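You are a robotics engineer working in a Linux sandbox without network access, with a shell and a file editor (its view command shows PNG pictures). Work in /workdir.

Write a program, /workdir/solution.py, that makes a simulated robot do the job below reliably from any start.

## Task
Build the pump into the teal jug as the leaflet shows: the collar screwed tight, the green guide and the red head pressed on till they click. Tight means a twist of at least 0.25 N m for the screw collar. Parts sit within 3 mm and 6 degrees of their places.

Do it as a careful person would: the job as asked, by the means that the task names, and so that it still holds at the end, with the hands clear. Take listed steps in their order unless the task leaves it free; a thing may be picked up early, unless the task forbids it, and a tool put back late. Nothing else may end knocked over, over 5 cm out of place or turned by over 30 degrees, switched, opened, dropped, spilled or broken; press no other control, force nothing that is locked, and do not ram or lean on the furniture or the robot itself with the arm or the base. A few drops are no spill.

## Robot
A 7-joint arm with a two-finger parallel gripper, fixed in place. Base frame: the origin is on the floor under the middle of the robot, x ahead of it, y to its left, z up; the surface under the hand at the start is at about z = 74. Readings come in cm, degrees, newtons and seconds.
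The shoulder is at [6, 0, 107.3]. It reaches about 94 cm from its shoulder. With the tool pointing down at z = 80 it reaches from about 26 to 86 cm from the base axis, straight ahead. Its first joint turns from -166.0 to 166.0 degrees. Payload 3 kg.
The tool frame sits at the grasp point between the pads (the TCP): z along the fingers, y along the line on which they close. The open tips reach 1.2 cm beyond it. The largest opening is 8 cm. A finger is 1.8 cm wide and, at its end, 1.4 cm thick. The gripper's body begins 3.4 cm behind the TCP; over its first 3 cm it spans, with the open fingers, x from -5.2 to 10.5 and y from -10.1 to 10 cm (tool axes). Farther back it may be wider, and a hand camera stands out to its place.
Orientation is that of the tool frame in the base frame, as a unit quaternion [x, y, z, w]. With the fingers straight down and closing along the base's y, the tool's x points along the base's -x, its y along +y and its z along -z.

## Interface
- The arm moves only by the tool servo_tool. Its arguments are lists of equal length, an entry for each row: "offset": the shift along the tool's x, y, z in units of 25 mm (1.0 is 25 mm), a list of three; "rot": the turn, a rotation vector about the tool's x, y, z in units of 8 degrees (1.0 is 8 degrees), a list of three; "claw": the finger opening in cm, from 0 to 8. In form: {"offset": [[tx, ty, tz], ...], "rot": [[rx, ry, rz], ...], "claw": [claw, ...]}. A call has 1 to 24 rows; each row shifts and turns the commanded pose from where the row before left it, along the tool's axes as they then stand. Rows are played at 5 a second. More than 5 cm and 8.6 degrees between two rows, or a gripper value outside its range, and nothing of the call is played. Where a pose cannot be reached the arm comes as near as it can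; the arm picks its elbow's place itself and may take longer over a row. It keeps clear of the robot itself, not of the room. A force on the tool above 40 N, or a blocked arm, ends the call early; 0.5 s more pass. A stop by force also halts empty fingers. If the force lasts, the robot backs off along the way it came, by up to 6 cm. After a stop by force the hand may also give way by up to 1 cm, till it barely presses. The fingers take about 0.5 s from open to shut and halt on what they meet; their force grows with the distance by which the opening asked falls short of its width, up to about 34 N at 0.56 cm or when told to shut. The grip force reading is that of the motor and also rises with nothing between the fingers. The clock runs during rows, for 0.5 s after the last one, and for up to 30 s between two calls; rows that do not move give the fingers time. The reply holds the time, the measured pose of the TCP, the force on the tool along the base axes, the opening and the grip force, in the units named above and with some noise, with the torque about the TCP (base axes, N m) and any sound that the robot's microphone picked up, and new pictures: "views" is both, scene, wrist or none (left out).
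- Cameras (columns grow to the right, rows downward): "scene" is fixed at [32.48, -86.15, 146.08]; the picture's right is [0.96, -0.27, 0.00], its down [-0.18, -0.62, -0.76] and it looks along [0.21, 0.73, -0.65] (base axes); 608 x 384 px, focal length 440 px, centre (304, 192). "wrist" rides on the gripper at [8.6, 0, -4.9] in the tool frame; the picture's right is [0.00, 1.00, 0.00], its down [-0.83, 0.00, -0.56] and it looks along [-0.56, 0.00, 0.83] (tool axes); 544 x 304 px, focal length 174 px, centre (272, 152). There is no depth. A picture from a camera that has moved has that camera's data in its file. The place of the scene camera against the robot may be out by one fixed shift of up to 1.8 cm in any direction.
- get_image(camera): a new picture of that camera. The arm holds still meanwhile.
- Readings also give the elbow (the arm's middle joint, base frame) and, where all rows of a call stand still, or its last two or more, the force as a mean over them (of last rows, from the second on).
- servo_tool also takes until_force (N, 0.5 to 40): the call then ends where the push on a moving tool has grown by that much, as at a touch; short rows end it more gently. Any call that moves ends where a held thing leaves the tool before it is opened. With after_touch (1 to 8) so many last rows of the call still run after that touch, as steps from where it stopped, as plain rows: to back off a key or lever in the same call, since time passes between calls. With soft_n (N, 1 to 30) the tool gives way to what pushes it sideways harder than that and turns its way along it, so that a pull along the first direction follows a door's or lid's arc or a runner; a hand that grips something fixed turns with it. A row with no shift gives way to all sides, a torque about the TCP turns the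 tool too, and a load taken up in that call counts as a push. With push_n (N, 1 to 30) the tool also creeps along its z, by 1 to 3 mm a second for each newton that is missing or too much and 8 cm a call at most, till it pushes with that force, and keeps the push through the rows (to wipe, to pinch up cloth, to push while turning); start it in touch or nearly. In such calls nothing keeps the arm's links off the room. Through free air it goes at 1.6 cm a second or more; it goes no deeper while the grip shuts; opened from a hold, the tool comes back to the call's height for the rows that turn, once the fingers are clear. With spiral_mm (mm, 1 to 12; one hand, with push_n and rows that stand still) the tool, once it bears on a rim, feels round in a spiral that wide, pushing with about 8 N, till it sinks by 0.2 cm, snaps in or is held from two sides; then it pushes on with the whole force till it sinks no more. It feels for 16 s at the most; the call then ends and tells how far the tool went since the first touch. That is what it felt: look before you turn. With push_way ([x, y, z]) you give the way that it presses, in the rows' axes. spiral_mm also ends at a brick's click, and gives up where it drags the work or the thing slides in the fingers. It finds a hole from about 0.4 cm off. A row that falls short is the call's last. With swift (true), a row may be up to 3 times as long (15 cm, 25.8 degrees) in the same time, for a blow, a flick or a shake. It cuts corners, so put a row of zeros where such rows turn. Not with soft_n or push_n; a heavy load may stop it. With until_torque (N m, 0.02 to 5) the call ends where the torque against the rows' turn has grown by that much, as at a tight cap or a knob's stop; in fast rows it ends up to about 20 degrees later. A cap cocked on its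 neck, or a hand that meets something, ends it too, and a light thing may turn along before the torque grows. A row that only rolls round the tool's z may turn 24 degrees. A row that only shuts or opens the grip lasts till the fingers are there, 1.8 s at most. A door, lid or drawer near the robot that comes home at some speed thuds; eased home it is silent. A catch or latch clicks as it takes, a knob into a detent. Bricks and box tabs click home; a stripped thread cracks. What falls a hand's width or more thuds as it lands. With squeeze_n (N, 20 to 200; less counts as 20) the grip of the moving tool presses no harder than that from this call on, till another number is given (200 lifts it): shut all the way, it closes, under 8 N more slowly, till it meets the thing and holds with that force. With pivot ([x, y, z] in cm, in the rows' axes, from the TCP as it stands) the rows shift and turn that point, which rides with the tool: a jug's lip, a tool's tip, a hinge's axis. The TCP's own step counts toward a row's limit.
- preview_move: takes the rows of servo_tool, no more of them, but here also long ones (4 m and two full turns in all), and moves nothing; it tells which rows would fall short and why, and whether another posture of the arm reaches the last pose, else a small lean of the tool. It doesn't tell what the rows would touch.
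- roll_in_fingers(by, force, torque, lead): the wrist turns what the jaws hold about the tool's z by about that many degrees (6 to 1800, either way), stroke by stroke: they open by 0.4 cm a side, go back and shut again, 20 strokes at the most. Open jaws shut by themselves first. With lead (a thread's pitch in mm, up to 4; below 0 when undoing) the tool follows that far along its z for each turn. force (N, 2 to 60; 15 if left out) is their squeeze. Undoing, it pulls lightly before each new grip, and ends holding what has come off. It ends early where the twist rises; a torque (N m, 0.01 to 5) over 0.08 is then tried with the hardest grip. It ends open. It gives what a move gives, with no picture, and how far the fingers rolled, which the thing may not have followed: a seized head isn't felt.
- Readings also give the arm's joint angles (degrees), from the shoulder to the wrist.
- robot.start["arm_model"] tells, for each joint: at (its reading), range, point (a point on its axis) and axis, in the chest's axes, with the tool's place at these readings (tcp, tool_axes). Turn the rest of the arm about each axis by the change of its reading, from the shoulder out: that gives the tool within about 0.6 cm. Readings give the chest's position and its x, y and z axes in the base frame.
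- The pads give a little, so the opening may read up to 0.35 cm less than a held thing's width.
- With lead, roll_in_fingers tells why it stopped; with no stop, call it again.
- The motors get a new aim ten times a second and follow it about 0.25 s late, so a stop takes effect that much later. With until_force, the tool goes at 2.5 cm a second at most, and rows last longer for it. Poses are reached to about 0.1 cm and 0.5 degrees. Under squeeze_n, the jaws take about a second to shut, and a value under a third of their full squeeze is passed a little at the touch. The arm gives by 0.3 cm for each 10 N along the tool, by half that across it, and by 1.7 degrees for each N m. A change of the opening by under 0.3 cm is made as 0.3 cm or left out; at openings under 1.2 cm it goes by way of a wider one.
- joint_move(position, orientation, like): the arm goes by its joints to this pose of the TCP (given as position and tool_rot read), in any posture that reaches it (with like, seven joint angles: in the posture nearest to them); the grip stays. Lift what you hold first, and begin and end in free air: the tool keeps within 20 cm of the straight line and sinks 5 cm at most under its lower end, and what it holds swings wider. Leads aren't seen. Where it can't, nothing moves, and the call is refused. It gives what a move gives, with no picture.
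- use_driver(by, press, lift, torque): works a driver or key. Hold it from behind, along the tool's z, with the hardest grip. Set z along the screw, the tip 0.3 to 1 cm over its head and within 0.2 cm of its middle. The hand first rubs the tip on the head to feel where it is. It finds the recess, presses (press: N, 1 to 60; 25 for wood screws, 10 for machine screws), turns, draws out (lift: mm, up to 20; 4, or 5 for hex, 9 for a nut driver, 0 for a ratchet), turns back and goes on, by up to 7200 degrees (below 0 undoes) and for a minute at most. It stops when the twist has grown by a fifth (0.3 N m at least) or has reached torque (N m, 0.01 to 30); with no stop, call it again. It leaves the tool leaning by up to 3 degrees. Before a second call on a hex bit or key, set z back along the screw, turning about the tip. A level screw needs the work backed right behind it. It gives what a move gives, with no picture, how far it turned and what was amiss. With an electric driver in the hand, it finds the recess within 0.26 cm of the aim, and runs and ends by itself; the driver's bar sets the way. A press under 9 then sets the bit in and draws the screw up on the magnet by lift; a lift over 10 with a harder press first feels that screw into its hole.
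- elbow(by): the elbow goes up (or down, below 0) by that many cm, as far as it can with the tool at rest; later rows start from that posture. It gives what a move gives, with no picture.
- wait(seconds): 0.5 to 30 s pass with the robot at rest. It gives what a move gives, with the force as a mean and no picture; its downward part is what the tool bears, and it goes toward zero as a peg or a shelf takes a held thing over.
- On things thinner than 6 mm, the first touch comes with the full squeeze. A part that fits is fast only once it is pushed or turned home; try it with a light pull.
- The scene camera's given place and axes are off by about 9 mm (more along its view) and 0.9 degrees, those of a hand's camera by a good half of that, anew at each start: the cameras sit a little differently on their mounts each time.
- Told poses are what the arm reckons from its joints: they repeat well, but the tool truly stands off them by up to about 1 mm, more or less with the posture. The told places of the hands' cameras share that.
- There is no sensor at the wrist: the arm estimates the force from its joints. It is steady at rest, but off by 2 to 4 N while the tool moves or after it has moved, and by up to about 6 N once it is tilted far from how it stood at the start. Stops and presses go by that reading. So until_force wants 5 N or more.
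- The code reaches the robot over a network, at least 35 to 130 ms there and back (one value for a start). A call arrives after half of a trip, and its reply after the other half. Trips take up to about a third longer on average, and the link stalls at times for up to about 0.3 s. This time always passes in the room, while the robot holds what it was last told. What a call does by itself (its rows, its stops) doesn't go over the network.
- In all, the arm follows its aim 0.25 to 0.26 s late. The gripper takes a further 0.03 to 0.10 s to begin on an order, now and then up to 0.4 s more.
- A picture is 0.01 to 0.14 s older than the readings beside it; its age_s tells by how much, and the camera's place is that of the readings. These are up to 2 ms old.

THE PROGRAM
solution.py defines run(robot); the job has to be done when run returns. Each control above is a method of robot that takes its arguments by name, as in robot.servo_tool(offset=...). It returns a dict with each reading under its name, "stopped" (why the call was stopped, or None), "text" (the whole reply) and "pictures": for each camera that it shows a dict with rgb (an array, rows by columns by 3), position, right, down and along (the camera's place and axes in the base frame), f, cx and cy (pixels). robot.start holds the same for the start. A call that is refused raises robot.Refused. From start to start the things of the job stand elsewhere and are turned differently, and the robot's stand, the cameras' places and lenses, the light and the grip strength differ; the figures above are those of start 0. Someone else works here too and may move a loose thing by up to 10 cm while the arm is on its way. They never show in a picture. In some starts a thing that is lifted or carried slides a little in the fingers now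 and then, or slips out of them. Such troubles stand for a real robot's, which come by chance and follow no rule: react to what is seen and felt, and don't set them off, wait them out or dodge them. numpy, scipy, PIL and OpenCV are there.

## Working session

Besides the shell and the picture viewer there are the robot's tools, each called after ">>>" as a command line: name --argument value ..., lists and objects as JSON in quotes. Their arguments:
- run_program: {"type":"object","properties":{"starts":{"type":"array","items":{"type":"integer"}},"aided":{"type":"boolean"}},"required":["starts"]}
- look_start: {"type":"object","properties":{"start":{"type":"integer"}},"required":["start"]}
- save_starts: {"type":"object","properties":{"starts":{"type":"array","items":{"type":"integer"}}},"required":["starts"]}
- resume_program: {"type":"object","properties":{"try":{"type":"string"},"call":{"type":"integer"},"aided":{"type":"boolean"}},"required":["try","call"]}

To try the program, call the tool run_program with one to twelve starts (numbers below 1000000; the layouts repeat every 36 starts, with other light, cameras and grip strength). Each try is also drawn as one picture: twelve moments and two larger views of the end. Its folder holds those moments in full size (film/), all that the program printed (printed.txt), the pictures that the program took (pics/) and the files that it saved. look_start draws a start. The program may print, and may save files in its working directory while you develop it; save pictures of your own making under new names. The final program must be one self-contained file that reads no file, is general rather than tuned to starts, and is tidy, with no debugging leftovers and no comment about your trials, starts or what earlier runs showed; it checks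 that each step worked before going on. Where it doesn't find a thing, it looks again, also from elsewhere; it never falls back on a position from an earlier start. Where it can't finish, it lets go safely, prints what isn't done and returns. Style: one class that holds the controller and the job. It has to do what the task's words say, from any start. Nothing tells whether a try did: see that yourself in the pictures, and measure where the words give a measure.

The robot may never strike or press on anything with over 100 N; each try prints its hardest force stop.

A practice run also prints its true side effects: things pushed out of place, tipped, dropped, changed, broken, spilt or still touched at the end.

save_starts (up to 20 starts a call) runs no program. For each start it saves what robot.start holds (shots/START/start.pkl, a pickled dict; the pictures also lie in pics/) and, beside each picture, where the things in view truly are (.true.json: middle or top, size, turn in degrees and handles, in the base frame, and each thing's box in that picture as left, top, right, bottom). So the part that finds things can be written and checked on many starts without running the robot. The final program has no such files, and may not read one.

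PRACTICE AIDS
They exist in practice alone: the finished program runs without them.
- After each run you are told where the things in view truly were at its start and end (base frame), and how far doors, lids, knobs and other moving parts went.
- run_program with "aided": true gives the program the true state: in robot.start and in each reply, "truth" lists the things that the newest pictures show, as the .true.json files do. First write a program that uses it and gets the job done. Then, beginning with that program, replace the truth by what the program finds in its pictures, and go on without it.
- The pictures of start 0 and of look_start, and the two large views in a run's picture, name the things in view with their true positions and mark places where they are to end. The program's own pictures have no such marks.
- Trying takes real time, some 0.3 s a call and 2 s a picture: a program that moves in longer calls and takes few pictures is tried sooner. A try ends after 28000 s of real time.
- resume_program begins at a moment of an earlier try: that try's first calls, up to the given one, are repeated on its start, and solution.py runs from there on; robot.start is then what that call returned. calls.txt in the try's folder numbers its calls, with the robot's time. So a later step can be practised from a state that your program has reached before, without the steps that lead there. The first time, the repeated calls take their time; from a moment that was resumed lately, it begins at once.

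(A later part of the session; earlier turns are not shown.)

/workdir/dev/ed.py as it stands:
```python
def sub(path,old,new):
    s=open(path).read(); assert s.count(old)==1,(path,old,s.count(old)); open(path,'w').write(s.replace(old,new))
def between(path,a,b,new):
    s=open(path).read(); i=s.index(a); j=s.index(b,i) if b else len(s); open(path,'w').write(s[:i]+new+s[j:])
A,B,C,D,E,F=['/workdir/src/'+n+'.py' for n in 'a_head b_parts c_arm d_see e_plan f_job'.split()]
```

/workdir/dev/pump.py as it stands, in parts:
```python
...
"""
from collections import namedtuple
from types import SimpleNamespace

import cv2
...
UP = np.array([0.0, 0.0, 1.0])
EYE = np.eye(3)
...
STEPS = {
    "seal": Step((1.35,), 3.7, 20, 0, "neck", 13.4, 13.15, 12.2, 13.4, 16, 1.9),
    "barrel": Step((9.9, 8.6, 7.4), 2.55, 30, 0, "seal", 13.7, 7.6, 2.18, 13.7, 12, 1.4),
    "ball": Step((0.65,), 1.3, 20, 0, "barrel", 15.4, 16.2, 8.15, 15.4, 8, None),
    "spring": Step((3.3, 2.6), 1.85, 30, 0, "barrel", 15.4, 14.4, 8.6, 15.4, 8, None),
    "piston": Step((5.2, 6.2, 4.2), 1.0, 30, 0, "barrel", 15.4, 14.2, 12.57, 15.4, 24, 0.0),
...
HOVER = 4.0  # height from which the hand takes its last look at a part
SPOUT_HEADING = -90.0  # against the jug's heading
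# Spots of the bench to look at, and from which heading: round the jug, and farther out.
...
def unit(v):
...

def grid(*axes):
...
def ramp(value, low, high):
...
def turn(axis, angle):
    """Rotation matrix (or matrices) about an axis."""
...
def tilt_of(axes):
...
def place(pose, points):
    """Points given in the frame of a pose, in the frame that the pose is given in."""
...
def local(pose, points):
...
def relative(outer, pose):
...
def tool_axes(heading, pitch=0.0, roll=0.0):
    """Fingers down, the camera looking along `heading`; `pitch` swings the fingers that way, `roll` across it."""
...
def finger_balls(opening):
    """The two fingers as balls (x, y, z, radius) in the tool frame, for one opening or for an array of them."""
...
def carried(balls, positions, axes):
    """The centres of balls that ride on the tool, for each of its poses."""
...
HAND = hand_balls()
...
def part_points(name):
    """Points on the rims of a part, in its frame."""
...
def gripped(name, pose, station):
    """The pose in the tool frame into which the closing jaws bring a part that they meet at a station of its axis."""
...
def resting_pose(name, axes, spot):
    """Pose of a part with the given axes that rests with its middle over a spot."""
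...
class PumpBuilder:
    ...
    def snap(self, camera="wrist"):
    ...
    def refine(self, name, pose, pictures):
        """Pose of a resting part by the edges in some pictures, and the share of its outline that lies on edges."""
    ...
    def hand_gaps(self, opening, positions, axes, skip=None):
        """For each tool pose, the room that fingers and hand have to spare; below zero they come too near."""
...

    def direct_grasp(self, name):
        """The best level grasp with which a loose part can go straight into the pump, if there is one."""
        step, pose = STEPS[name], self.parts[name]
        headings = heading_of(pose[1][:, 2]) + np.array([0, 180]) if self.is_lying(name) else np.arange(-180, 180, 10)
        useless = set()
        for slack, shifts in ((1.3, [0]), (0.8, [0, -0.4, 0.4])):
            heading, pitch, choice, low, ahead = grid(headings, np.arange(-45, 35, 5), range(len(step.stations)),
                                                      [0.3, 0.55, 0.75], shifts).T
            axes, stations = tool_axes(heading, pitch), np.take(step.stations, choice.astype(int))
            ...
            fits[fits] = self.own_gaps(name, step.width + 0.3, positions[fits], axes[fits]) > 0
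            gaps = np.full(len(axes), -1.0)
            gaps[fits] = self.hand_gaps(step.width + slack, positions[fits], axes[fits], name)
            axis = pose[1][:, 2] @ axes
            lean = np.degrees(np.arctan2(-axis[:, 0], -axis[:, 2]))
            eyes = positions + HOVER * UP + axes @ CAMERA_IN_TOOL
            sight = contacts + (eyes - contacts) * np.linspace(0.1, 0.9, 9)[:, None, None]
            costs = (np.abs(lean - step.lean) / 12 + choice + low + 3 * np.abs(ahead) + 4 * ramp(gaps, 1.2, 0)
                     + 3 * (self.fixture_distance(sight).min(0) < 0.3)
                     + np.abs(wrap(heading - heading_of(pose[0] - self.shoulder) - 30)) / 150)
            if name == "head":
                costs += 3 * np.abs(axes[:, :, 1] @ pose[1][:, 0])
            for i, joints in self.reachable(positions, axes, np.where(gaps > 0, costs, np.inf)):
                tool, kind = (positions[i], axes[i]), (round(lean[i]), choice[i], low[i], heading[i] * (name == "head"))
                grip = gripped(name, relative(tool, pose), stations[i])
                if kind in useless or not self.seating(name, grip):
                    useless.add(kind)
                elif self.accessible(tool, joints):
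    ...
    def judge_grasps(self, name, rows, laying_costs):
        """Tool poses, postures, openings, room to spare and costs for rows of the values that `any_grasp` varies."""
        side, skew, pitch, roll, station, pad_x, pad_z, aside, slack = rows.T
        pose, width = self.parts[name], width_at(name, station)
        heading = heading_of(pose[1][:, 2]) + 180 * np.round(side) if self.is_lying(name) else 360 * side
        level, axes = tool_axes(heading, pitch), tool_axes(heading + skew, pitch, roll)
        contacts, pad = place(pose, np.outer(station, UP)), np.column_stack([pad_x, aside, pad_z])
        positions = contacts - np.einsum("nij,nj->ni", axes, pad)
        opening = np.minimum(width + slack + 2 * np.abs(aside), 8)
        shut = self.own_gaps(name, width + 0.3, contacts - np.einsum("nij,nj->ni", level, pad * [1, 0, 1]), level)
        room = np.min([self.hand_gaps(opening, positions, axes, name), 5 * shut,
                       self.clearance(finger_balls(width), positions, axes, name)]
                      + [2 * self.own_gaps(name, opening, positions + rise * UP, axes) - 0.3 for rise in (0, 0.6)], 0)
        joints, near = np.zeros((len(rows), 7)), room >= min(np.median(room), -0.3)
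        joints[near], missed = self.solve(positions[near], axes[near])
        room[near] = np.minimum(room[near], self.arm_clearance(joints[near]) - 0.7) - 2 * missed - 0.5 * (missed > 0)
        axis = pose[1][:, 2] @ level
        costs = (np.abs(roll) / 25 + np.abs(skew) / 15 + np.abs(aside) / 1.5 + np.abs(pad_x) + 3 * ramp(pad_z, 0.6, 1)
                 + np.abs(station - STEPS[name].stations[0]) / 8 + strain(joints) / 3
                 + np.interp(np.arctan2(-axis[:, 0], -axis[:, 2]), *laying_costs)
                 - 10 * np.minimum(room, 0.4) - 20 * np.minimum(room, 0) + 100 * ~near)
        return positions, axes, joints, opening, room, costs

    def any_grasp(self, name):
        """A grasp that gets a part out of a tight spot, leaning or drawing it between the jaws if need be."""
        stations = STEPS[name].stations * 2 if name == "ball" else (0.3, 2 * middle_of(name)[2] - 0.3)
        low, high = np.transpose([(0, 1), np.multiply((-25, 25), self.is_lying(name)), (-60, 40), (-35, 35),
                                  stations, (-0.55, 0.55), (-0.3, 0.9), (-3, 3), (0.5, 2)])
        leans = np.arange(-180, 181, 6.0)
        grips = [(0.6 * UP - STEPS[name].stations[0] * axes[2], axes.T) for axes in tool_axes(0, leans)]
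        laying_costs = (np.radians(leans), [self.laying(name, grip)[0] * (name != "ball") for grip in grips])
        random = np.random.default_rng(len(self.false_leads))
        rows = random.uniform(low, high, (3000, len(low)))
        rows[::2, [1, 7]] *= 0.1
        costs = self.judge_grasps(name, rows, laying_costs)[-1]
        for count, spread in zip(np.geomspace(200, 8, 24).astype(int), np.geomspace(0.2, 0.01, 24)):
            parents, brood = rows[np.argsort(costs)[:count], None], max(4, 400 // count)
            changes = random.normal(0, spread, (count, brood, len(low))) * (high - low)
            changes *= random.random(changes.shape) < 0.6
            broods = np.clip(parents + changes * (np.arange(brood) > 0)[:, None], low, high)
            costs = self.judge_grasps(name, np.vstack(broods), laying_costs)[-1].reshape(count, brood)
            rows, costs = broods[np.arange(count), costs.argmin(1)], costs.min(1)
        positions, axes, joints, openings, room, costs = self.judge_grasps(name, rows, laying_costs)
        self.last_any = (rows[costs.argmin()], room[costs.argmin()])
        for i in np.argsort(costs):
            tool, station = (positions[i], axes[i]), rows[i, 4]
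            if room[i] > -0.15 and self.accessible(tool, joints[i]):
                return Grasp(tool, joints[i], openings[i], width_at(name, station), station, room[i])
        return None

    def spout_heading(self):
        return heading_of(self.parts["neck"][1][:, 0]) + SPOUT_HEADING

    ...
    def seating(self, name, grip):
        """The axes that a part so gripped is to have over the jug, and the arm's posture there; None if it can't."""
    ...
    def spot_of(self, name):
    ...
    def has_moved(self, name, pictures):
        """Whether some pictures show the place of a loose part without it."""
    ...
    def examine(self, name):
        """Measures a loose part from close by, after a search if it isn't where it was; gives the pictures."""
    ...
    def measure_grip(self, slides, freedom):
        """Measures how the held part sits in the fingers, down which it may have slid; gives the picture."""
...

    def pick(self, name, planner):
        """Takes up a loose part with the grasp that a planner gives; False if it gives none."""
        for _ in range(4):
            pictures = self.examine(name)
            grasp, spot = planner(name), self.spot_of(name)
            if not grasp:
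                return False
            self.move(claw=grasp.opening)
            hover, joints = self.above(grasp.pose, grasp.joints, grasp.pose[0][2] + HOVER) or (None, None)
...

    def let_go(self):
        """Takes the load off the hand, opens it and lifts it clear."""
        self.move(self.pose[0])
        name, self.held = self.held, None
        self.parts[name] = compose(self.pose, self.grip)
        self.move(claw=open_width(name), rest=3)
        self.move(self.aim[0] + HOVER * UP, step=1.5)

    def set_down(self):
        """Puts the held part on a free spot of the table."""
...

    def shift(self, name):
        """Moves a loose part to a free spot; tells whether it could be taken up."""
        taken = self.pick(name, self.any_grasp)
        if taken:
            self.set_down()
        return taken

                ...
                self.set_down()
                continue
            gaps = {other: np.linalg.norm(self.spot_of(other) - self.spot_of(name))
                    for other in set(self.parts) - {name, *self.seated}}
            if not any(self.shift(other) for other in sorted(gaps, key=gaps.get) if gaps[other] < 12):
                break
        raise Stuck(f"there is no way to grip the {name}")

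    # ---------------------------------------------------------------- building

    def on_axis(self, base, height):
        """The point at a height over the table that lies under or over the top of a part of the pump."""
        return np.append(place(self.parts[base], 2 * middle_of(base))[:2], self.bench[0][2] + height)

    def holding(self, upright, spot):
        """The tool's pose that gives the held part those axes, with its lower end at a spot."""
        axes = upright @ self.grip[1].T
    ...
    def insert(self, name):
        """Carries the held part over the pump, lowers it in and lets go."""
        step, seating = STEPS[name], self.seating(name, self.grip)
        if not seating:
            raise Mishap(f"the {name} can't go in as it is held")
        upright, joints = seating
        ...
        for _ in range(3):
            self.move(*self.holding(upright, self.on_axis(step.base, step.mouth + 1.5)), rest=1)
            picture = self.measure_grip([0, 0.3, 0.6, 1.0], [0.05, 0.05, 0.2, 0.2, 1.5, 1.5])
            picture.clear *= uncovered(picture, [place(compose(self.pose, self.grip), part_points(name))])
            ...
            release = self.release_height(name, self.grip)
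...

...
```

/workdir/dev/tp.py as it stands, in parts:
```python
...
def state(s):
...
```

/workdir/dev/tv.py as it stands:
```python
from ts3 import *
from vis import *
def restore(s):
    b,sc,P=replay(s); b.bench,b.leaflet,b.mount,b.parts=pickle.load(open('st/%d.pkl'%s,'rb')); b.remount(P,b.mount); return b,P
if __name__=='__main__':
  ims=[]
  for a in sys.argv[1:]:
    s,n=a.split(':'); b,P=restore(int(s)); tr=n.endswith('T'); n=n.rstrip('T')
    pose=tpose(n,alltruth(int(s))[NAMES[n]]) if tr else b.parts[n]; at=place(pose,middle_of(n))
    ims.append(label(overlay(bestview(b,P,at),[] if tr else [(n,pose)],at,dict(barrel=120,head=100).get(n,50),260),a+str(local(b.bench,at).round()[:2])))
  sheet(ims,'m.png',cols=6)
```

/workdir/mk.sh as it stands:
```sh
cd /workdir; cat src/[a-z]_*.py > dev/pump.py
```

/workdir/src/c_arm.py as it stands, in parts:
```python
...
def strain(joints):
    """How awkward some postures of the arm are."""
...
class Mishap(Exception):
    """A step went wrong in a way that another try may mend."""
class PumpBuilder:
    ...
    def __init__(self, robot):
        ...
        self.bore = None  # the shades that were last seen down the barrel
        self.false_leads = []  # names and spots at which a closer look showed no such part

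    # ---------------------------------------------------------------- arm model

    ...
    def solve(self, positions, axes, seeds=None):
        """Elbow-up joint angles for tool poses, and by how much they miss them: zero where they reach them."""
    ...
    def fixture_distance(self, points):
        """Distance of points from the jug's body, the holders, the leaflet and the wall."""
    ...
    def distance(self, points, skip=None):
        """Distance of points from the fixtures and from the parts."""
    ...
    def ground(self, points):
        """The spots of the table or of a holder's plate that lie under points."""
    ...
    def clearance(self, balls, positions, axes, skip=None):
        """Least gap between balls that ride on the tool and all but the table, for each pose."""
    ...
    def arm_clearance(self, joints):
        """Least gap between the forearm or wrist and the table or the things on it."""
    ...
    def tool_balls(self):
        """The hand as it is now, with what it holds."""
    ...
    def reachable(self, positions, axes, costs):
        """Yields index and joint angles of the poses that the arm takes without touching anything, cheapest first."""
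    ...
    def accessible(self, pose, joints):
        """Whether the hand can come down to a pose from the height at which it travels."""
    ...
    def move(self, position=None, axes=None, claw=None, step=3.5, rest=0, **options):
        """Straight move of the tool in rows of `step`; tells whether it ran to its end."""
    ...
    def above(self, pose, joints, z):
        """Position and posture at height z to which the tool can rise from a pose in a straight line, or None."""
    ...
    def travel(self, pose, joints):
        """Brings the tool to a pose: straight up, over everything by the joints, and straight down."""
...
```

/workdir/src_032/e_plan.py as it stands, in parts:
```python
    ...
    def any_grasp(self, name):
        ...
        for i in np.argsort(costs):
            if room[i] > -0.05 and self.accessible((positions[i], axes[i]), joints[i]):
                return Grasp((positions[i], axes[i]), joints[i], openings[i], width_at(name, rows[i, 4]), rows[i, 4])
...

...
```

```bash
cd /workdir/dev; export OMP_NUM_THREADS=1; grep -c "def is_free" pump.py; python q11.py 12 ball; python q11.py 17 seal; python q11.py 25 ring;  python q11.py 25 ball
```

```text
1
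part [18.92 -4.18  0.65] from shoulder [ 71.73  50.49 -32.64] leaflet [-0.71 -5.39  0.65] bearing 35.13931973361176 bench 45.05064191475103
{'pump leaflet': ([82.4, 61.3, 87.3], [42.0, 19.3, 26.5], -52.0), 'valve ball': ([77.7, 50.6, 74.6], [1.3, 1.3, 1.3], 68.0)}
-100.0 -40.0 5.0 fing -0.67 hand -1.23 hh 1.63 arm -1.58 miss 0.31 lift 0.49 [ 23.  89.  29.  33.   7.  34. 110.]
50.0 40.0 30.0 fing -0.13 hand -0.92 hh -0.85 arm -0.88 miss 0.32 lift 1.29 [ 16.  93.  47.  33.  -0.  36. -33.]
-100.0 -50.0 0.0 fing -0.74 hand -1.58 hh 0.34 arm -1.86 miss 0.41 lift 0.36 [ 17.  93.  43.  33.   7.  34. 102.]
60.0 40.0 15.0 fing -0.41 hand -0.86 hh -0.79 arm -1.38 miss 0.40 lift 0.84 [ 17.  93.  47.  33. -13.  35. -39.]
100.0 35.0 -20.0 fing -0.44 hand -1.21 hh 0.25 arm -1.29 miss 0.23 lift 0.97 [ 23.  88.  27.  33.   9.  35. -95.]
-80.0 -35.0 20.0 fing -0.44 hand -1.21 hh 0.83 arm -1.30 miss 0.23 lift 0.97 [23. 88. 27. 33.  9. 35. 85.]
170.0 -5.0 -35.0 fing -0.06 hand 0.15 hh -0.37 arm -1.12 miss 0.40 lift 1.16 [  25.   87.   24.   33.    5.   36. -151.]
-10.0 5.0 35.0 fing -0.06 hand 1.02 hh -0.37 arm -1.13 miss 0.39 lift 1.16 [25. 87. 23. 33.  5. 36. 29.]
-80.0 -40.0 20.0 fing -0.47 hand -1.31 hh 0.54 arm -1.05 miss 0.30 lift 1.00 [21. 90. 33. 33.  9. 35. 80.]
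100.0 40.0 -20.0 fing -0.47 hand -1.31 hh -0.67 arm -1.05 miss 0.30 lift 1.00 [  21.   90.   33.   33.    9.   35. -100.]
0.0 10.0 35.0 fing 0.13 hand 1.85 hh -0.45 arm -0.95 miss 0.42 lift 1.20 [24. 87. 25. 33.  5. 36. 19.]
-70.0 -40.0 30.0 fing -0.32 hand -0.71 hh -0.85 arm -1.04 miss 0.13 lift 1.29 [20. 90. 33. 33. 17. 35. 60.]
110.0 30.0 -25.0 fing -0.44 hand -1.25 hh 0.38 arm -1.10 miss 0.32 lift 1.09 [  23.   88.   27.   33.    7.   35. -103.]
-70.0 -30.0 25.0 fing -0.44 hand -1.25 hh 0.38 arm -1.11 miss 0.32 lift 1.09 [23. 88. 26. 33.  7. 35. 77.]
[[-164.  -99. -164.    6. -164.  -33. -209.]
 [ 164.   99.  164.  174.  164.  179.  119.]]
part [12.19 26.96  1.36] from shoulder [ 82.78  27.16 -31.94] leaflet [-10.04  20.03   1.36] bearing 18.16652331608169 bench 0.5184534551481589
{'neck seal': ([88.8, 27.0, 74.7], [3.7, 3.7, 1.5], -113.0), 'pump leaflet': ([105.7, 4.3, 87.3], [42.0, 19.3, 26.5], -97.0)}
0.0 20.0 15.0 fing 1.75 hand -0.76 hh 2.54 arm 5.94 miss 0.34 lift 0.29 [14. 85.  8. 33.  2. 39. 15.]
0.0 25.0 0.0 fing 1.65 hand -1.05 hh 2.23 arm 5.29 miss 0.40 lift 0.00 [22. 85. -8. 33. -2. 39. 24.]
0.0 25.0 10.0 fing 1.55 hand -1.10 hh 2.15 arm 5.13 miss 0.00 lift 0.06 [18. 83.  1. 38.  1. 33. 19.]
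-10.0 15.0 25.0 fing 1.64 hand -0.45 hh 1.45 arm 6.60 miss 0.10 lift 0.76 [12. 85. 12. 33.  8. 39. 19.]
-10.0 20.0 15.0 fing 1.49 hand -0.92 hh 2.54 arm 5.70 miss 0.09 lift 0.29 [17. 85.  3. 33.  2. 38. 28.]
0.0 20.0 20.0 fing 1.74 hand -0.66 hh 1.93 arm 6.19 miss 0.03 lift 0.55 [14. 85.  9. 33.  8. 38. 11.]
10.0 25.0 10.0 fing 0.88 hand -1.19 hh 2.15 arm 5.59 miss 0.00 lift 0.06 [16. 84.  3. 35.  6. 35.  4.]
0.0 25.0 5.0 fing 1.58 hand -1.26 hh 2.17 arm 5.11 miss 0.03 lift 0.00 [19. 85. -3. 33. -2. 37. 23.]
10.0 25.0 5.0 fing 0.91 hand -1.27 hh 2.17 arm 5.34 miss 0.00 lift 0.00 [18. 85.  1. 33.  1. 36.  8.]
10.0 25.0 0.0 fing 0.96 hand -1.35 hh 2.23 arm 5.23 miss 0.13 lift 0.00 [20. 85. -3. 33. -2. 37. 11.]
-20.0 15.0 20.0 fing 1.01 hand -0.84 hh 2.09 arm 5.94 miss 0.18 lift 0.51 [15. 85.  6. 33.  3. 39. 36.]
0.0 25.0 15.0 fing 1.48 hand -1.03 hh 2.32 arm 5.44 miss 0.00 lift 0.33 [16. 81.  3. 42.  6. 29. 15.]
-10.0 20.0 20.0 fing 1.57 hand -0.84 hh 1.93 arm 5.76 miss 0.00 lift 0.55 [16. 82.  4. 39.  8. 33. 23.]
20.0 25.0 15.0 fing 0.45 hand -1.07 hh 2.32 arm 6.25 miss 0.29 lift 0.33 [ 11.  85.  15.  33.   5.  39. -11.]
[[-164.  -99. -164.    6. -164.  -33. -209.]
 [ 164.   99.  164.  174.  164.  179.  119.]]
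part [ 9.76 -9.15  0.75] from shoulder [ 82.88  26.48 -32.53] leaflet [ -3.79 -19.4    0.75] bearing 17.72036345454372 bench 45.113075775602
{'dose ring': ([88.9, 26.5, 74.6], [2.1, 2.1, 1.2], -118.0), 'pump leaflet': ([91.7, 50.0, 87.3], [42.0, 19.3, 26.5], -62.0)}
-160.0 -25.0 -15.0 fing 2.04 hand -0.09 hh 2.14 arm -0.31 miss 0.26 lift 0.74 [  11.   86.   15.   33.    5.   39. -191.]
-150.0 -25.0 0.0 fing 2.10 hand -1.08 hh 3.25 arm -1.01 miss 0.22 lift 0.10 [  15.   85.    5.   33.    2.   37. -197.]
-160.0 -25.0 -5.0 fing 2.01 hand -0.41 hh 3.35 arm -0.91 miss 0.09 lift 0.32 [  15.   85.    5.   33.    3.   37. -186.]
-170.0 -25.0 -30.0 fing 1.79 hand 0.33 hh 0.07 arm 0.22 miss 0.00 lift 1.29 [  10.   83.   12.   38.   27.   35. -194.]
-160.0 -25.0 -10.0 fing 2.04 hand -0.32 hh 2.79 arm -0.71 miss 0.15 lift 0.53 [  13.   85.   10.   33.    5.   38. -189.]
-170.0 -25.0 -25.0 fing 1.78 hand 0.05 hh 0.77 arm -0.13 miss 0.00 lift 1.12 [  11.   83.   10.   39.   22.   34. -190.]
-160.0 -30.0 -25.0 fing 2.03 hand -0.13 hh 0.55 arm 0.07 miss 0.00 lift 1.16 [   9.   83.   14.   39.   25.   34. -203.]
140.0 -5.0 -25.0 fing 0.22 hand -0.42 hh 1.32 arm -0.33 miss 0.22 lift 0.93 [  14.   85.    9.   33.    3.   39. -129.]
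30.0 25.0 0.0 fing 2.10 hand -1.28 hh 1.72 arm -1.01 miss 0.22 lift 0.10 [ 15.  85.   5.  33.   2.  37. -17.]
-180.0 -20.0 -30.0 fing 1.58 hand -0.13 hh 0.25 arm 0.11 miss 0.00 lift 1.25 [  11.   83.   11.   38.   23.   35. -181.]
-180.0 -25.0 0.0 fing 1.41 hand -1.21 hh 3.25 arm -1.31 miss 0.39 lift 0.10 [  22.   85.   -8.   33.   -2.   38. -156.]
140.0 5.0 -35.0 fing 0.33 hand 0.04 hh -0.14 arm 0.32 miss 0.11 lift 1.29 [   8.   86.   20.   33.   13.   39. -144.]
160.0 -10.0 -30.0 fing 0.83 hand -0.26 hh 0.52 arm 0.08 miss 0.00 lift 1.16 [  13.   85.    8.   33.   18.   38. -158.]
170.0 -15.0 -25.0 fing 1.25 hand -0.40 hh 1.12 arm -0.10 miss 0.10 lift 1.03 [  12.   85.   12.   33.    8.   39. -162.]
[[-164.  -99. -164.    6. -164.  -33. -209.]
 [ 164.   99.  164.  174.  164.  179.  119.]]
part [-1.53 -7.42  1.23] from shoulder [ 73.69  19.7  -32.05] leaflet [-15.06 -21.2    1.23] bearing 14.967222499524533 bench 45.113075775602
{'pump leaflet': ([91.7, 50.0, 87.3], [42.0, 19.3, 26.5], -62.0), 'valve ball': ([79.7, 19.7, 75.2], [1.3, 1.3, 1.3], 124.0)}
130.0 25.0 -5.0 fing -0.32 hand -0.26 hh 2.04 arm 5.03 miss 0.00 lift 0.00 [   7.   76.    6.   41.   18.   73. -130.]
120.0 25.0 0.0 fing -0.19 hand -0.36 hh 2.10 arm 5.06 miss 0.00 lift 0.00 [   7.   76.    6.   41.   18.   73. -118.]
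-70.0 -45.0 0.0 fing -0.42 hand 0.19 hh 1.20 arm 8.14 miss 0.15 lift 0.00 [-3. 85. 23. 33. 20. 78. 66.]
-70.0 -40.0 0.0 fing -0.43 hand -0.16 hh 1.83 arm 6.03 miss 0.00 lift 0.00 [ 2. 80. 10. 39. 29. 75. 64.]
150.0 25.0 -15.0 fing -0.29 hand 0.12 hh 2.01 arm 5.30 miss 0.13 lift 0.15 [   4.   81.   14.   33.   13.   78. -150.]
110.0 25.0 0.0 fing -0.44 hand -0.44 hh 2.10 arm 4.76 miss 0.00 lift 0.00 [   6.   70.    7.   54.   20.   63. -112.]
-70.0 -40.0 5.0 fing -0.43 hand -0.45 hh 1.72 arm 5.88 miss 0.00 lift 0.00 [ 1. 73. 11. 52. 32. 67. 57.]
110.0 25.0 5.0 fing -0.45 hand -0.18 hh 2.04 arm 5.06 miss 0.00 lift 0.00 [   7.   77.    6.   39.   18.   74. -107.]
-70.0 -45.0 5.0 fing -0.46 hand 0.08 hh 1.09 arm 7.76 miss 0.00 lift 0.00 [-0. 77. 12. 46. 34. 72. 56.]
140.0 25.0 -10.0 fing -0.50 hand -0.10 hh 1.96 arm 4.98 miss 0.00 lift 0.00 [   6.   78.    7.   38.   19.   75. -141.]
130.0 25.0 -10.0 fing -0.50 hand -0.21 hh 1.96 arm 4.69 miss 0.00 lift 0.00 [   5.   71.    8.   53.   21.   64. -135.]
120.0 25.0 -5.0 fing -0.32 hand -0.51 hh 2.04 arm 4.73 miss 0.00 lift 0.00 [   6.   70.    7.   54.   20.   63. -123.]
130.0 30.0 -10.0 fing -0.52 hand 0.40 hh 1.00 arm 5.93 miss 0.00 lift 0.02 [   4.   76.    8.   44.   23.   72. -135.]
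150.0 20.0 -20.0 fing -0.30 hand -0.30 hh 1.52 arm 4.86 miss 0.00 lift 0.27 [   4.   69.    8.   56.   23.   62. -158.]
[[-164.  -99. -164.    6. -164.  -33. -209.]
 [ 164.   99.  164.  174.  164.  179.  119.]]
```

```bash
cd /workdir/dev; export OMP_NUM_THREADS=1
cat > q12.py <<'EOF'
from tp import *
s=int(sys.argv[1]); name=sys.argv[2]; b=state(s); pose=b.parts[name]
pts=place(pose,part_points(name)); top=pts[pts[:,2]>pts[:,2].max()-.1].mean(0)
h,p,r,op=grid(np.arange(-180,180,10),np.arange(-55,56,5),np.arange(-45,46,5)+.1,[0,8]).T
axes=tool_axes(h,p,r); f=finger_balls(op); tips=carried(f,np.zeros((len(h),3)),axes); z=tips[...,2]-f[...,3]
low=z<z.min(1,keepdims=True)+.02; tip=(tips*low[...,None]).sum(1)/low.sum(1)[:,None]-.2*UP
for off in eval(sys.argv[3]):
    pos=top+b.bench[1]@np.array(off)-tip
    g=b.hand_gaps(op,pos,axes,name); ok=g>-.5
    j=np.zeros((len(h),7)); m=np.full(len(h),9.); ga=np.full(len(h),-9.)
    j[ok],m[ok]=b.solve(pos[ok],axes[ok]); ga[ok]=b.arm_clearance(j[ok])
    sc=np.min([g,ga,2-10*m],0); print(off)
    for i in np.argsort(-sc)[:4]: print('  ',h[i],p[i],r[i],op[i],'gap %.2f arm %.2f miss %.2f'%(g[i],ga[i],m[i]),j[i].round())
EOF
python q12.py 12 ball "[(0,0,-.3),(0,-1,-.6),(0,1,-.6)]"; python q12.py 17 seal "[(0,0,-.4)]"; python q12.py 25 ring "[(0,0,-.3)]"
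```

```text
(0, 0, -0.3)
   40.0 35.0 45.1 8.0 gap 0.02 arm 0.08 miss 0.00 [ 26.  85.  18.  33.  45.  42. -32.]
   50.0 35.0 35.1 8.0 gap 0.01 arm 0.14 miss 0.16 [ 22.  87.  32.  33.  19.  44. -32.]
   80.0 30.0 5.1 8.0 gap 0.00 arm 0.53 miss 0.00 [ 30.  79.  10.  42.  23.  45. -62.]
   60.0 25.0 5.1 8.0 gap -0.04 arm 0.01 miss 0.00 [ 34.  84.   6.  33.  13.  43. -33.]
(0, -1, -0.6)
   70.0 30.0 10.1 8.0 gap -0.10 arm 0.20 miss 0.00 [ 30.  84.  11.  33.  21.  48. -50.]
   70.0 25.0 5.1 8.0 gap -0.15 arm 0.28 miss 0.14 [ 30.  84.  13.  33.   9.  47. -44.]
   80.0 30.0 5.1 8.0 gap -0.16 arm 0.24 miss 0.00 [ 30.  81.   9.  39.  23.  47. -63.]
   40.0 35.0 40.1 8.0 gap -0.20 arm -0.16 miss 0.00 [ 26.  85.  19.  33.  40.  40. -30.]
(0, 1, -0.6)
   -170.0 -35.0 25.1 8.0 gap -0.03 arm -0.17 miss 0.07 [  46.   85.  -23.   33.  -21.   47. -138.]
   80.0 25.0 5.1 8.0 gap -0.23 arm 0.89 miss 0.04 [ 31.  83.  12.  33.  13.  51. -55.]
   60.0 25.0 5.1 8.0 gap -0.31 arm -0.31 miss 0.00 [ 35.  83.   6.  35.  13.  42. -33.]
   50.0 30.0 20.1 8.0 gap -0.02 arm -0.32 miss 0.00 [ 32.  84.  10.  33.  25.  42. -29.]
(0, 0, -0.4)
   20.0 30.0 45.1 8.0 gap -0.40 arm 6.70 miss 0.00 [  7.  85.  24.  33.  35.  44. -25.]
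   0.0 20.0 45.1 8.0 gap -0.46 arm 6.70 miss 0.09 [ 6. 87. 30. 33. 19. 36. -4.]
   10.0 25.0 45.1 8.0 gap -0.47 arm 6.70 miss 0.00 [  8.  86.  24.  33.  31.  40. -16.]
   0.0 20.0 40.1 8.0 gap -0.39 arm 6.70 miss 0.28 [ 7. 87. 31. 33. 10. 35.  2.]
(0, 0, -0.3)
   -170.0 -25.0 -29.9 0.0 gap -0.17 arm 0.02 miss 0.12 [   8.   87.   22.   33.   12.   36. -188.]
   150.0 -10.0 -44.9 8.0 gap 0.20 arm -0.20 miss 0.04 [  10.   87.   23.   33.   14.   25. -154.]
   -160.0 -30.0 -29.9 0.0 gap -0.28 arm 0.42 miss 0.09 [   8.   87.   21.   33.   21.   38. -202.]
   -160.0 -30.0 -24.9 0.0 gap -0.30 arm 0.03 miss 0.00 [  12.   85.   12.   33.   26.   36. -201.]
```

```bash
cd /workdir/dev; export OMP_NUM_THREADS=1
cat > e2.py <<'EOF'
from ed import *
sub(C,'''        self.false_leads = []  # names and spots at which a closer look showed no such part
''','''        self.false_leads = []  # names and spots at which a closer look showed no such part
        self.fumbles = []  # the lines on which the jaws have closed in vain since they last took a part
''')
sub(E,'''    def direct_grasp(self, name):''','''    def repetition(self, axes):
        """How much the grasps with some tool axes are like those that have just failed."""
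        return ramp(np.abs(axes[:, :, 1] @ np.reshape(self.fumbles, (-1, 3)).T), 0.8, 0.95).sum(1)

    def direct_grasp(self, name):''')
sub(E,'''+ 3 * (self.fixture_distance(sight).min(0) < 0.3)
''','''+ 3 * (self.fixture_distance(sight).min(0) < 0.3) + 5 * self.repetition(axes)
''')
sub(E,'''+ np.abs(station - STEPS[name].stations[0]) / 8 + strain(joints) / 3
''','''+ np.abs(station - STEPS[name].stations[0]) / 8 + strain(joints) / 3 + 3 * self.repetition(axes)
''')
sub(E,"default_rng(len(self.false_leads))","default_rng(len(self.false_leads) + len(self.fumbles))")
sub(E,"if room[i] > -0.15 and","if room[i] > -0.05 and")
sub(E,'''    def spout_heading(self):''','''    def strokes(self, name):
        """The straight ways along which a loose part can slide to a handier spot, best first."""
        points = place(self.parts[name], part_points(name)[::3])
        points[:, 2] = np.maximum(points[:, 2], points[:, 2].min() + 0.35)
        heading, length = grid(np.arange(0, 360, 15), [0, 4] if name == "ball" else [0, 3, 6, 10, 15]).T
        strokes = turn(UP, heading)[:, :, 0] * length[:, None]
        gaps = self.distance(points + np.multiply.outer(np.linspace(0, 1, 12), strokes)[:, :, None], name).min((0, 2))
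        ends = self.spot_of(name) + strokes
        inward = (self.shoulder - ends) * [1, 1, 0]
        shaft = ends + np.arange(2, 20, 2.0)[:, None, None] * unit(0.4 * unit(inward) + UP)
        costs = np.abs(np.linalg.norm(inward, axis=1) - 54).clip(10) / 2 - self.distance(shaft, name).min(0).clip(0, 8)
        good = np.flatnonzero((gaps > min(gaps[0], 0.4) - 0.1) & (costs < costs[0] - 0.2))
        return strokes[good[np.argsort((costs + length / 10)[good])]]

    def raking(self, name):
        """Tool pose, posture and stroke with which the lowest tip of the hand or its load moves a loose part.

        The tip goes behind the ball, and into or onto the top of any other part.
        """
        points = place(self.parts[name], part_points(name))
        top = points[points[:, 2] > points[:, 2].max() - 0.1].mean(0)
        axes = tool_axes(*grid(np.arange(-180, 180, 15), np.arange(-65, 66, 10), np.arange(-30, 31, 15)).T)
        balls = self.tool_balls()
        bottoms = carried(balls, 0 * axes[:, 0], axes) - np.outer(balls[:, 3], UP)
        lowest = bottoms[..., 2].argmin(1)
        tips = bottoms[np.arange(len(axes)), lowest]
        pointed = lowest == len(HAND) + len(finger_balls(0)) if self.held else lowest >= len(HAND)
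        slant = tilt_of(axes @ self.grip[1]) if self.held else 180 - tilt_of(axes)
        axes, tips, slant = (values[pointed & (slant < 60)] for values in (axes, tips, slant))
        for stroke in self.strokes(name)[:25]:
            positions = top - 0.75 * UP - 1.4 * unit(stroke) * (name == "ball") - tips
            gaps = np.min([self.clearance(balls, positions + part * stroke, axes, name) for part in (0, 0.3, 0.6, 1)], 0)
            room = self.clearance(HAND, positions, axes)
            costs = np.where((gaps > 0.1) & (room > 0.6), slant / 10 - gaps.clip(0, 1) - room.clip(0, 3), np.inf)
            for i, joints in islice(self.reachable(positions, axes, costs), 20):
                line = np.linspace(positions[i], positions[i] + stroke, 6)
                postures, missed = self.solve(line, axes[[i] * 6], np.tile(joints, (6, 1)))
                if (not missed.any() and self.arm_clearance(postures).min() > 0.8
                        and self.accessible((positions[i], axes[i]), joints)):
                    return (positions[i], axes[i]), joints, stroke
        return None

    def spout_heading(self):''')
sub(A,"from collections import namedtuple\n","from collections import namedtuple\nfrom itertools import islice\n")
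between(F,"    def pick(self, name, planner):","    def let_go",'''    def hover(self, pose, joints):
        """Brings the tool to rest a little over a pose; gives that position."""
        position, joints = self.above(pose, joints, pose[0][2] + HOVER) or (None, None)
        if position is None:
            raise Mishap("there is no way down for the hand")
        self.travel((position, pose[1]), joints)
        self.move(position, pose[1], rest=1)
        return position

    def pick(self, name, planner):
        """Takes up a loose part with a grasp that a planner gives; tells whether that worked."""
        for _ in range(3):
            pictures = self.examine(name)
            grasp, spot = planner(name), self.spot_of(name)
            if not grasp:
                break
            self.move(claw=grasp.opening)
            hover = self.hover(grasp.pose, grasp.joints)
            pictures.append(self.snap())
            if self.has_moved(name, pictures[-1:]):
                continue
            self.parts[name] = self.refine(name, self.parts[name], pictures)[0]
            position = grasp.pose[0] + (self.spot_of(name) - spot) * [1, 1, 0]
            self.move(position, step=0.5, rest=1, until_force=10)
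            if np.linalg.norm(self.pose[0] - position) < 0.3:
                self.move(claw=0, squeeze_n=STEPS[name].squeeze, rest=4)
                if -0.4 < self.opening - grasp.width < 0.2:
                    self.held, self.held_width, self.clicked, self.fumbles = name, self.opening, False, []
                    self.grip = gripped(name, relative(self.pose, self.parts.pop(name)), grasp.station)
                    self.measure_grip([0], [0.15, 0.05, 0.02, 0.2, 0.2, 3])
                    self.move(hover, step=1.5)
                    return True
            self.fumbles.append(grasp.pose[1][:, 1])
            self.move(claw=grasp.opening, rest=2)
            self.move(hover, step=1.5)
        return False

''')
between(F,"    def shift(self, name):","    # ---------------------------------------------------------------- building",'''    def rake(self, name):
        """Draws a part out of a tight spot, with the barrel's thin end or a fingertip; tells whether there was a way."""
        if "barrel" in (name, *self.seated) or not (self.pick("barrel", self.direct_grasp)
                                                    or self.pick("barrel", self.any_grasp)):
            self.move(claw=0, rest=3)
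        plan = self.raking(name)
        if plan:
            (position, axes), joints, stroke = plan
            self.hover((position, axes), joints)
            if self.held:
                position = position + axes @ self.grip[0]
                self.measure_grip(SLIDES, SLIDING_FREEDOM)
                position -= axes @ self.grip[0]
                self.move(position + 1.5 * UP, step=1)
            self.move(position, step=0.3, rest=1, until_force=6)
            start = self.pose[0]
            self.move(self.aim[0] + stroke, step=0.3, rest=1, until_force=15)
            self.parts[name] = resting_pose(name, self.parts[name][1],
                                            self.ground(self.spot_of(name) + self.pose[0] - start))
            self.move(self.pose[0] + 2 * UP, step=1)
        if self.held:
            self.set_down()
        return bool(plan)

    def shift(self, name):
        """Moves a loose part to a free spot; tells whether that worked."""
        for _ in range(8):
            if self.pick(name, self.any_grasp):
                self.set_down()
                return True
            if not self.rake(name):
                break
        return False

    def clear_the_way(self):
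        """Moves the parts that are hard to get at, or would be later, when the pump has grown."""
        if self.held:
            self.set_down()
        for index, name in enumerate(STEPS):
            now = self.parts
            self.parts = {**now, **{done: (self.on_axis("neck", STEPS[done].seat), EYE) for done in list(STEPS)[:index]}}
            later = name in now and (self.direct_grasp(name) or self.any_grasp(name))
            self.parts, room = now, later.room if later else -1
            if name in now and room < 0.25 and not ((grasp := self.any_grasp(name)) and grasp.room <= room):
                self.shift(name)

    def fetch(self, name):
        """Takes up a part so that it can go into the pump; if need be, it or a neighbour is first put elsewhere."""
        for _ in range(10):
            if self.pick(name, self.direct_grasp):
                return
            if self.pick(name, self.any_grasp):
                if name == "ball" and self.seating(name, self.grip):
                    return
                self.set_down()
            elif not self.rake(name):
                gaps = {other: np.linalg.norm(self.spot_of(other) - self.spot_of(name))
                        for other in set(self.parts) - {name, *self.seated}}
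                if not any(self.shift(other) for other in sorted(gaps, key=gaps.get) if gaps[other] < 12):
                    break
        raise Mishap(f"there is no way to grip the {name}")

''')
sub(F,"self.measure_grip([0, 0.3, 0.6, 1.0], [0.05, 0.05, 0.2, 0.2, 1.5, 1.5])","self.measure_grip(SLIDES, SLIDING_FREEDOM)")
sub(A,"SPOUT_HEADING =","SLIDES, SLIDING_FREEDOM = (0, 0.3, 0.6, 1.0), [0.05, 0.05, 0.2, 0.2, 1.5, 1.5]  # of a part in the fingers\nSPOUT_HEADING =")
EOF
python e2.py; sh ../mk.sh
cat > q13.py <<'EOF'
from tp import *
for s,name in [(12,'ball'),(17,'seal'),(25,'ring'),(25,'ball'),(4,'ring'),(8,'collar'),(10,'guide'),(24,'ball')]:
    b=state(s); g=b.direct_grasp('barrel') or b.any_grasp('barrel'); pose=b.parts.pop('barrel')
    b.held='barrel'; b.grip=gripped('barrel',relative(g.pose,pose),g.station); b.opening=2.5
    for k in range(5):
        t=time.time(); p=b.raking(name)
        if not p: print(s,name,'none',len(b.strokes(name))); break
        b.parts[name]=resting_pose(name,b.parts[name][1],b.ground(b.spot_of(name)+p[2]))
        t=time.time()-t; h=b.held; b.held=None; g=b.any_grasp(name); b.held=h
        print(s,name,'stroke',(p[2]@b.bench[1]).round(1),'slant %.0f hand %.0f'%(tilt_of(p[0][1]@b.grip[1]),180-tilt_of(p[0][1])),p[1].round(),'%.0fs'%t,'to',local(b.bench,b.spot_of(name)).round(1),'room %.2f'%b.last_any[1],flush=True)
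        if g: break
EOF
python q13.py
```

```text
12 ball stroke [0. 4. 0.] slant 4 hand 35 [ 29.  72.   8.  48.  17.  31. -43.] 11s to [18.9 -0.2  0.6] room -0.72
12 ball stroke [-2.8 -2.8  0. ] slant 4 hand 35 [ 43.  71.  -8.  49. -16.  30.  40.] 7s to [16.1 -3.   0.6] room 0.38
17 seal stroke [ -0.1 -15.    0. ] slant 6 hand 65 [   4.   81.   20.   34.   54.   54. -101.] 1s to [12.1 12.   0.8] room 0.76
25 ring stroke [-8.7 -5.   0. ] slant 4 hand 35 [ 11.  68.  10.  54.  19.  29. -47.] 1s to [  1.1 -14.1   0.6] room 0.64
25 ball stroke [-4.  0.  0.] slant 6 hand 45 [  -2.   57.   13.   70.   41.   57. -110.] 1s to [-5.5 -7.4  1.3] room 0.33
4 ring stroke [ -7.5 -13.   -0. ] slant 18 hand 56 [-18.  62.  23.  70.  55.  37. -91.] 1s to [  6.  -13.2   0.6] room 0.59
8 collar none 19
10 guide stroke [ -0. -15.   0.] slant 24 hand 66 [ -15.   60.   11.   72.   44.   91. -153.] 1s to [ 11.2 -17.2   0.9] room 0.75
24 ball stroke [-3.9 -1.   0. ] slant 17 hand 66 [ 73.  47. -10.  92. -48.  85. -22.] 1s to [-10.3   3.2   0.7] room 0.41
```

```bash
cd /workdir/dev; export OMP_NUM_THREADS=1; grep -n "find seal" ../runs/034_start16/trace.txt | cut -c1-170 | head -12; grep -n "find head" ../runs/034_start28/trace.txt | cut -c1-170| head -8; grep -n "find guide" ../runs/034_start16/trace.txt | cut -c1-170| head -6; echo; grep -h "find .* 2 True" ../runs/03[34]_*/trace.txt | awk '{split($6,a,"+"); print $3,a[2]}' | sort -k1,1 -k2n | awk '{a[$1]=a[$1]" "$2} END{for(k in a) print k,a[k]}' | cut -c1-220
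```

```text
7:  37 find seal 9 True 1.37=0.80+0.89 (array([  4.75, -16.15,   0.75]), 'err [-0.03 -0.03  0.04] tilt 0.0/0')
27:  43 find seal 2 True 1.47=0.89+0.94 (array([  4.78, -16.12,   0.75]), 'err [-0.03 -0.    0.04] tilt 0.0/0')
39:  63 find seal 2 True 1.07=0.83+0.65 (array([-8.7 ,  4.18,  0.76]), 'err [ 0.08  0.07 -0.25] tilt 178.3/170')
40:  69 find seal 2 True 1.06=0.82+0.65 (array([-8.79,  4.24,  0.8 ]), 'err [-0.03  0.04 -0.21] tilt 178.7/170')
47:  75 find seal 2 True 1.09=0.81+0.69 (array([-8.8 ,  4.23,  0.79]), 'err [-0.03  0.03 -0.22] tilt 178.4/170')
55:  95 find seal 2 True 1.07=0.81+0.66 (array([-8.76,  4.27,  0.77]), 'err [ 0.07  0.09 -0.24] tilt 179.0/170')
62: 113 find seal 2 True 1.08=0.80+0.68 (array([-8.56,  4.23,  0.79]), 'err [ 0.04  0.1  -0.32] tilt 179.4/170')
69: 133 find seal 2 True 1.19=0.84+0.77 (array([-8.54,  4.32,  0.77]), 'err [ 0.1   0.08 -0.34] tilt 178.0/170')
76: 153 find seal 2 True 1.06=0.80+0.65 (array([-8.53,  4.37,  0.76]), 'err [ 0.06  0.12 -0.35] tilt 178.7/170')
82: 159 find seal 2 True 1.15=0.82+0.74 (array([-8.59,  4.36,  0.77]), 'err [ 0.03  0.07 -0.35] tilt 178.0/170')
89: 178 find seal 2 True 1.09=0.81+0.68 (array([-8.41,  4.45,  0.76]), 'err [ 0.1   0.06 -0.35] tilt 178.3/169')
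96: 198 find seal 2 True 1.10=0.81+0.69 (array([-8.39,  4.41,  0.78]), 'err [ 0.14  0.04 -0.33] tilt 178.2/169')
11:  37 find head 9 True 1.41=0.91+0.87 (array([-22.82,  -2.78,   1.19]), 'err [ 0.04  0.09 -0.06] tilt 0.0/0 yaw 0.2')
329: 749 find head 2 True 1.49=0.89+0.97 (array([-22.89,  -2.72,   1.2 ]), 'err [-0.05  0.08 -0.05] tilt 0.0/0 yaw 0.0')
332: 759 find head 2 True 1.46=0.87+0.94 (array([-29.24,   1.08,   1.2 ]), 'err [-0.    0.03 -0.05] tilt 0.0/0 yaw -0.5')
333: 765 find head 2 True 1.49=0.89+0.96 (array([-29.28,   1.11,   1.2 ]), 'err [-0.04  0.02 -0.05] tilt 0.0/0 yaw -0.3')
341: 783 find head 2 True 0.97=0.66+0.55 (array([-8.61,  2.16,  1.2 ]), 'err [-0.65  1.83 -1.25] tilt 0.0/21 yaw 53.5')
342: 793 find head 2 True 0.79=0.69+0.36 (array([-8.27,  2.15,  1.2 ]), 'err [-0.03 -0.01 -1.25] tilt 0.0/21 yaw -8.5')
345: 807 find head 2 True 0.94=0.70+0.51 (array([-8.6 ,  2.18,  1.2 ]), 'err [-0.17  0.19 -1.25] tilt 0.0/21 yaw 3.4')
348: 823 find head 2 True 1.01=0.70+0.58 (array([-8.6 ,  2.18,  1.2 ]), 'err [-0.17  0.2  -1.25] tilt 0.0/21 yaw 3.7')
9:  37 find guide 9 True 1.42=0.80+0.94 (array([ 11.27, -13.51,   0.85]), 'err [-0.   -0.06  0.03] tilt 0.0/0')
423: 941 find guide 2 True 1.32=0.77+0.86 (array([ 11.29, -13.52,   0.85]), 'err [ 0.03 -0.05  0.04] tilt 0.0/0')
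432: 961 find guide 2 True 1.43=0.83+0.94 (array([-5.95,  5.05,  1.45]), 'err [ 0.   -0.07  0.04] tilt 0.0/0')
433: 971 find guide 2 True 1.33=0.75+0.88 (array([-5.93,  5.04,  1.45]), 'err [ 0.02 -0.06  0.04] tilt 0.0/0')
438: 990 find guide 2 True 1.38=0.85+0.88 (array([-5.94,  5.05,  1.45]), 'err [ 0.01 -0.07  0.04] tilt 0.0/0')
443:1009 find guide 2 True 1.39=0.85+0.88 (array([-5.94,  5.05,  1.45]), 'err [ 0.01 -0.07  0.04] tilt 0.0/0')

barrel  0.50 0.81 0.82 0.82 0.85 0.86 0.86 0.87 0.87 0.87 0.87 0.87 0.87 0.87 0.88 0.88 0.88 0.88 0.88 0.89 0.89 0.89 0.89 0.89 0.89 0.90 0.90 0.90 0.90 0.90 0.91 0.91 0.91 0.91 0.91 0.91 0.92 0.92 0.92 0.92 0.92 0.92 0.
guide  0.80 0.80 0.81 0.81 0.81 0.82 0.82 0.83 0.83 0.84 0.85 0.85 0.85 0.85 0.86 0.86 0.86 0.86 0.86 0.86 0.86 0.86 0.86 0.87 0.87 0.87 0.87 0.87 0.87 0.87 0.87 0.87 0.87 0.87 0.87 0.87 0.88 0.88 0.88 0.88 0.88 0.88 0.8
ball  0.26 0.29 0.31 0.32 0.32 0.36 0.36 0.37 0.38 0.38 0.39 0.39 0.40 0.42 0.43 0.43 0.43 0.44 0.45 0.46 0.48 0.50 0.51 0.51 0.51 0.52 0.54 0.54 0.54 0.58 0.58 0.61 0.61 0.63 0.63 0.65 0.68 0.69 0.71 0.72 0.73 0.75 0.75
piston  0.76 0.76 0.77 0.78 0.80 0.81 0.82 0.82 0.83 0.84 0.84 0.84 0.85 0.85 0.86 0.86 0.86 0.87 0.87 0.87 0.87 0.88 0.88 0.88 0.88 0.88 0.88 0.88 0.89 0.90 0.90 0.90 0.91 0.91 0.91 0.94 0.95
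ring  0.85 0.85 0.85 0.86 0.86 0.87 0.88 0.88 0.88 0.89 0.89 0.90 0.90 0.90 0.91 0.91 0.91 0.91 0.92 0.92 0.92 0.92 0.93 0.94 0.94 0.94 0.94 0.94 0.94 0.95
spring  0.42 0.44 0.44 0.56 0.59 0.59 0.60 0.61 0.62 0.63 0.63 0.64 0.64 0.64 0.64 0.65 0.65 0.66 0.66 0.66 0.67 0.67 0.68 0.68 0.69 0.69 0.70 0.71 0.72 0.73 0.74 0.74 0.74 0.75 0.76 0.79 0.80
seal  0.49 0.65 0.65 0.65 0.65 0.66 0.66 0.67 0.67 0.68 0.68 0.68 0.69 0.69 0.69 0.69 0.70 0.70 0.70 0.72 0.73 0.73 0.73 0.73 0.74 0.74 0.74 0.74 0.75 0.76 0.76 0.76 0.76 0.76 0.77 0.77 0.78 0.78 0.78 0.78 0.79 0.79 0.80
head  0.36 0.47 0.48 0.49 0.49 0.50 0.50 0.50 0.50 0.50 0.50 0.50 0.50 0.50 0.51 0.51 0.52 0.52 0.53 0.53 0.53 0.54 0.55 0.56 0.58 0.70 0.72 0.74 0.84 0.86 0.87 0.88 0.91 0.91 0.93 0.93 0.93 0.94 0.94 0.94 0.95 0.95 0.95
collar  0.60 0.63 0.67 0.72 0.74 0.74 0.74 0.75 0.76 0.76 0.79 0.80 0.81 0.81 0.82 0.82 0.83 0.83 0.83 0.83 0.85 0.85 0.85 0.86 0.87 0.87 0.87 0.87 0.88 0.88 0.88 0.89 0.89 0.91 0.92 0.92 0.92 0.93 0.93 0.95
```

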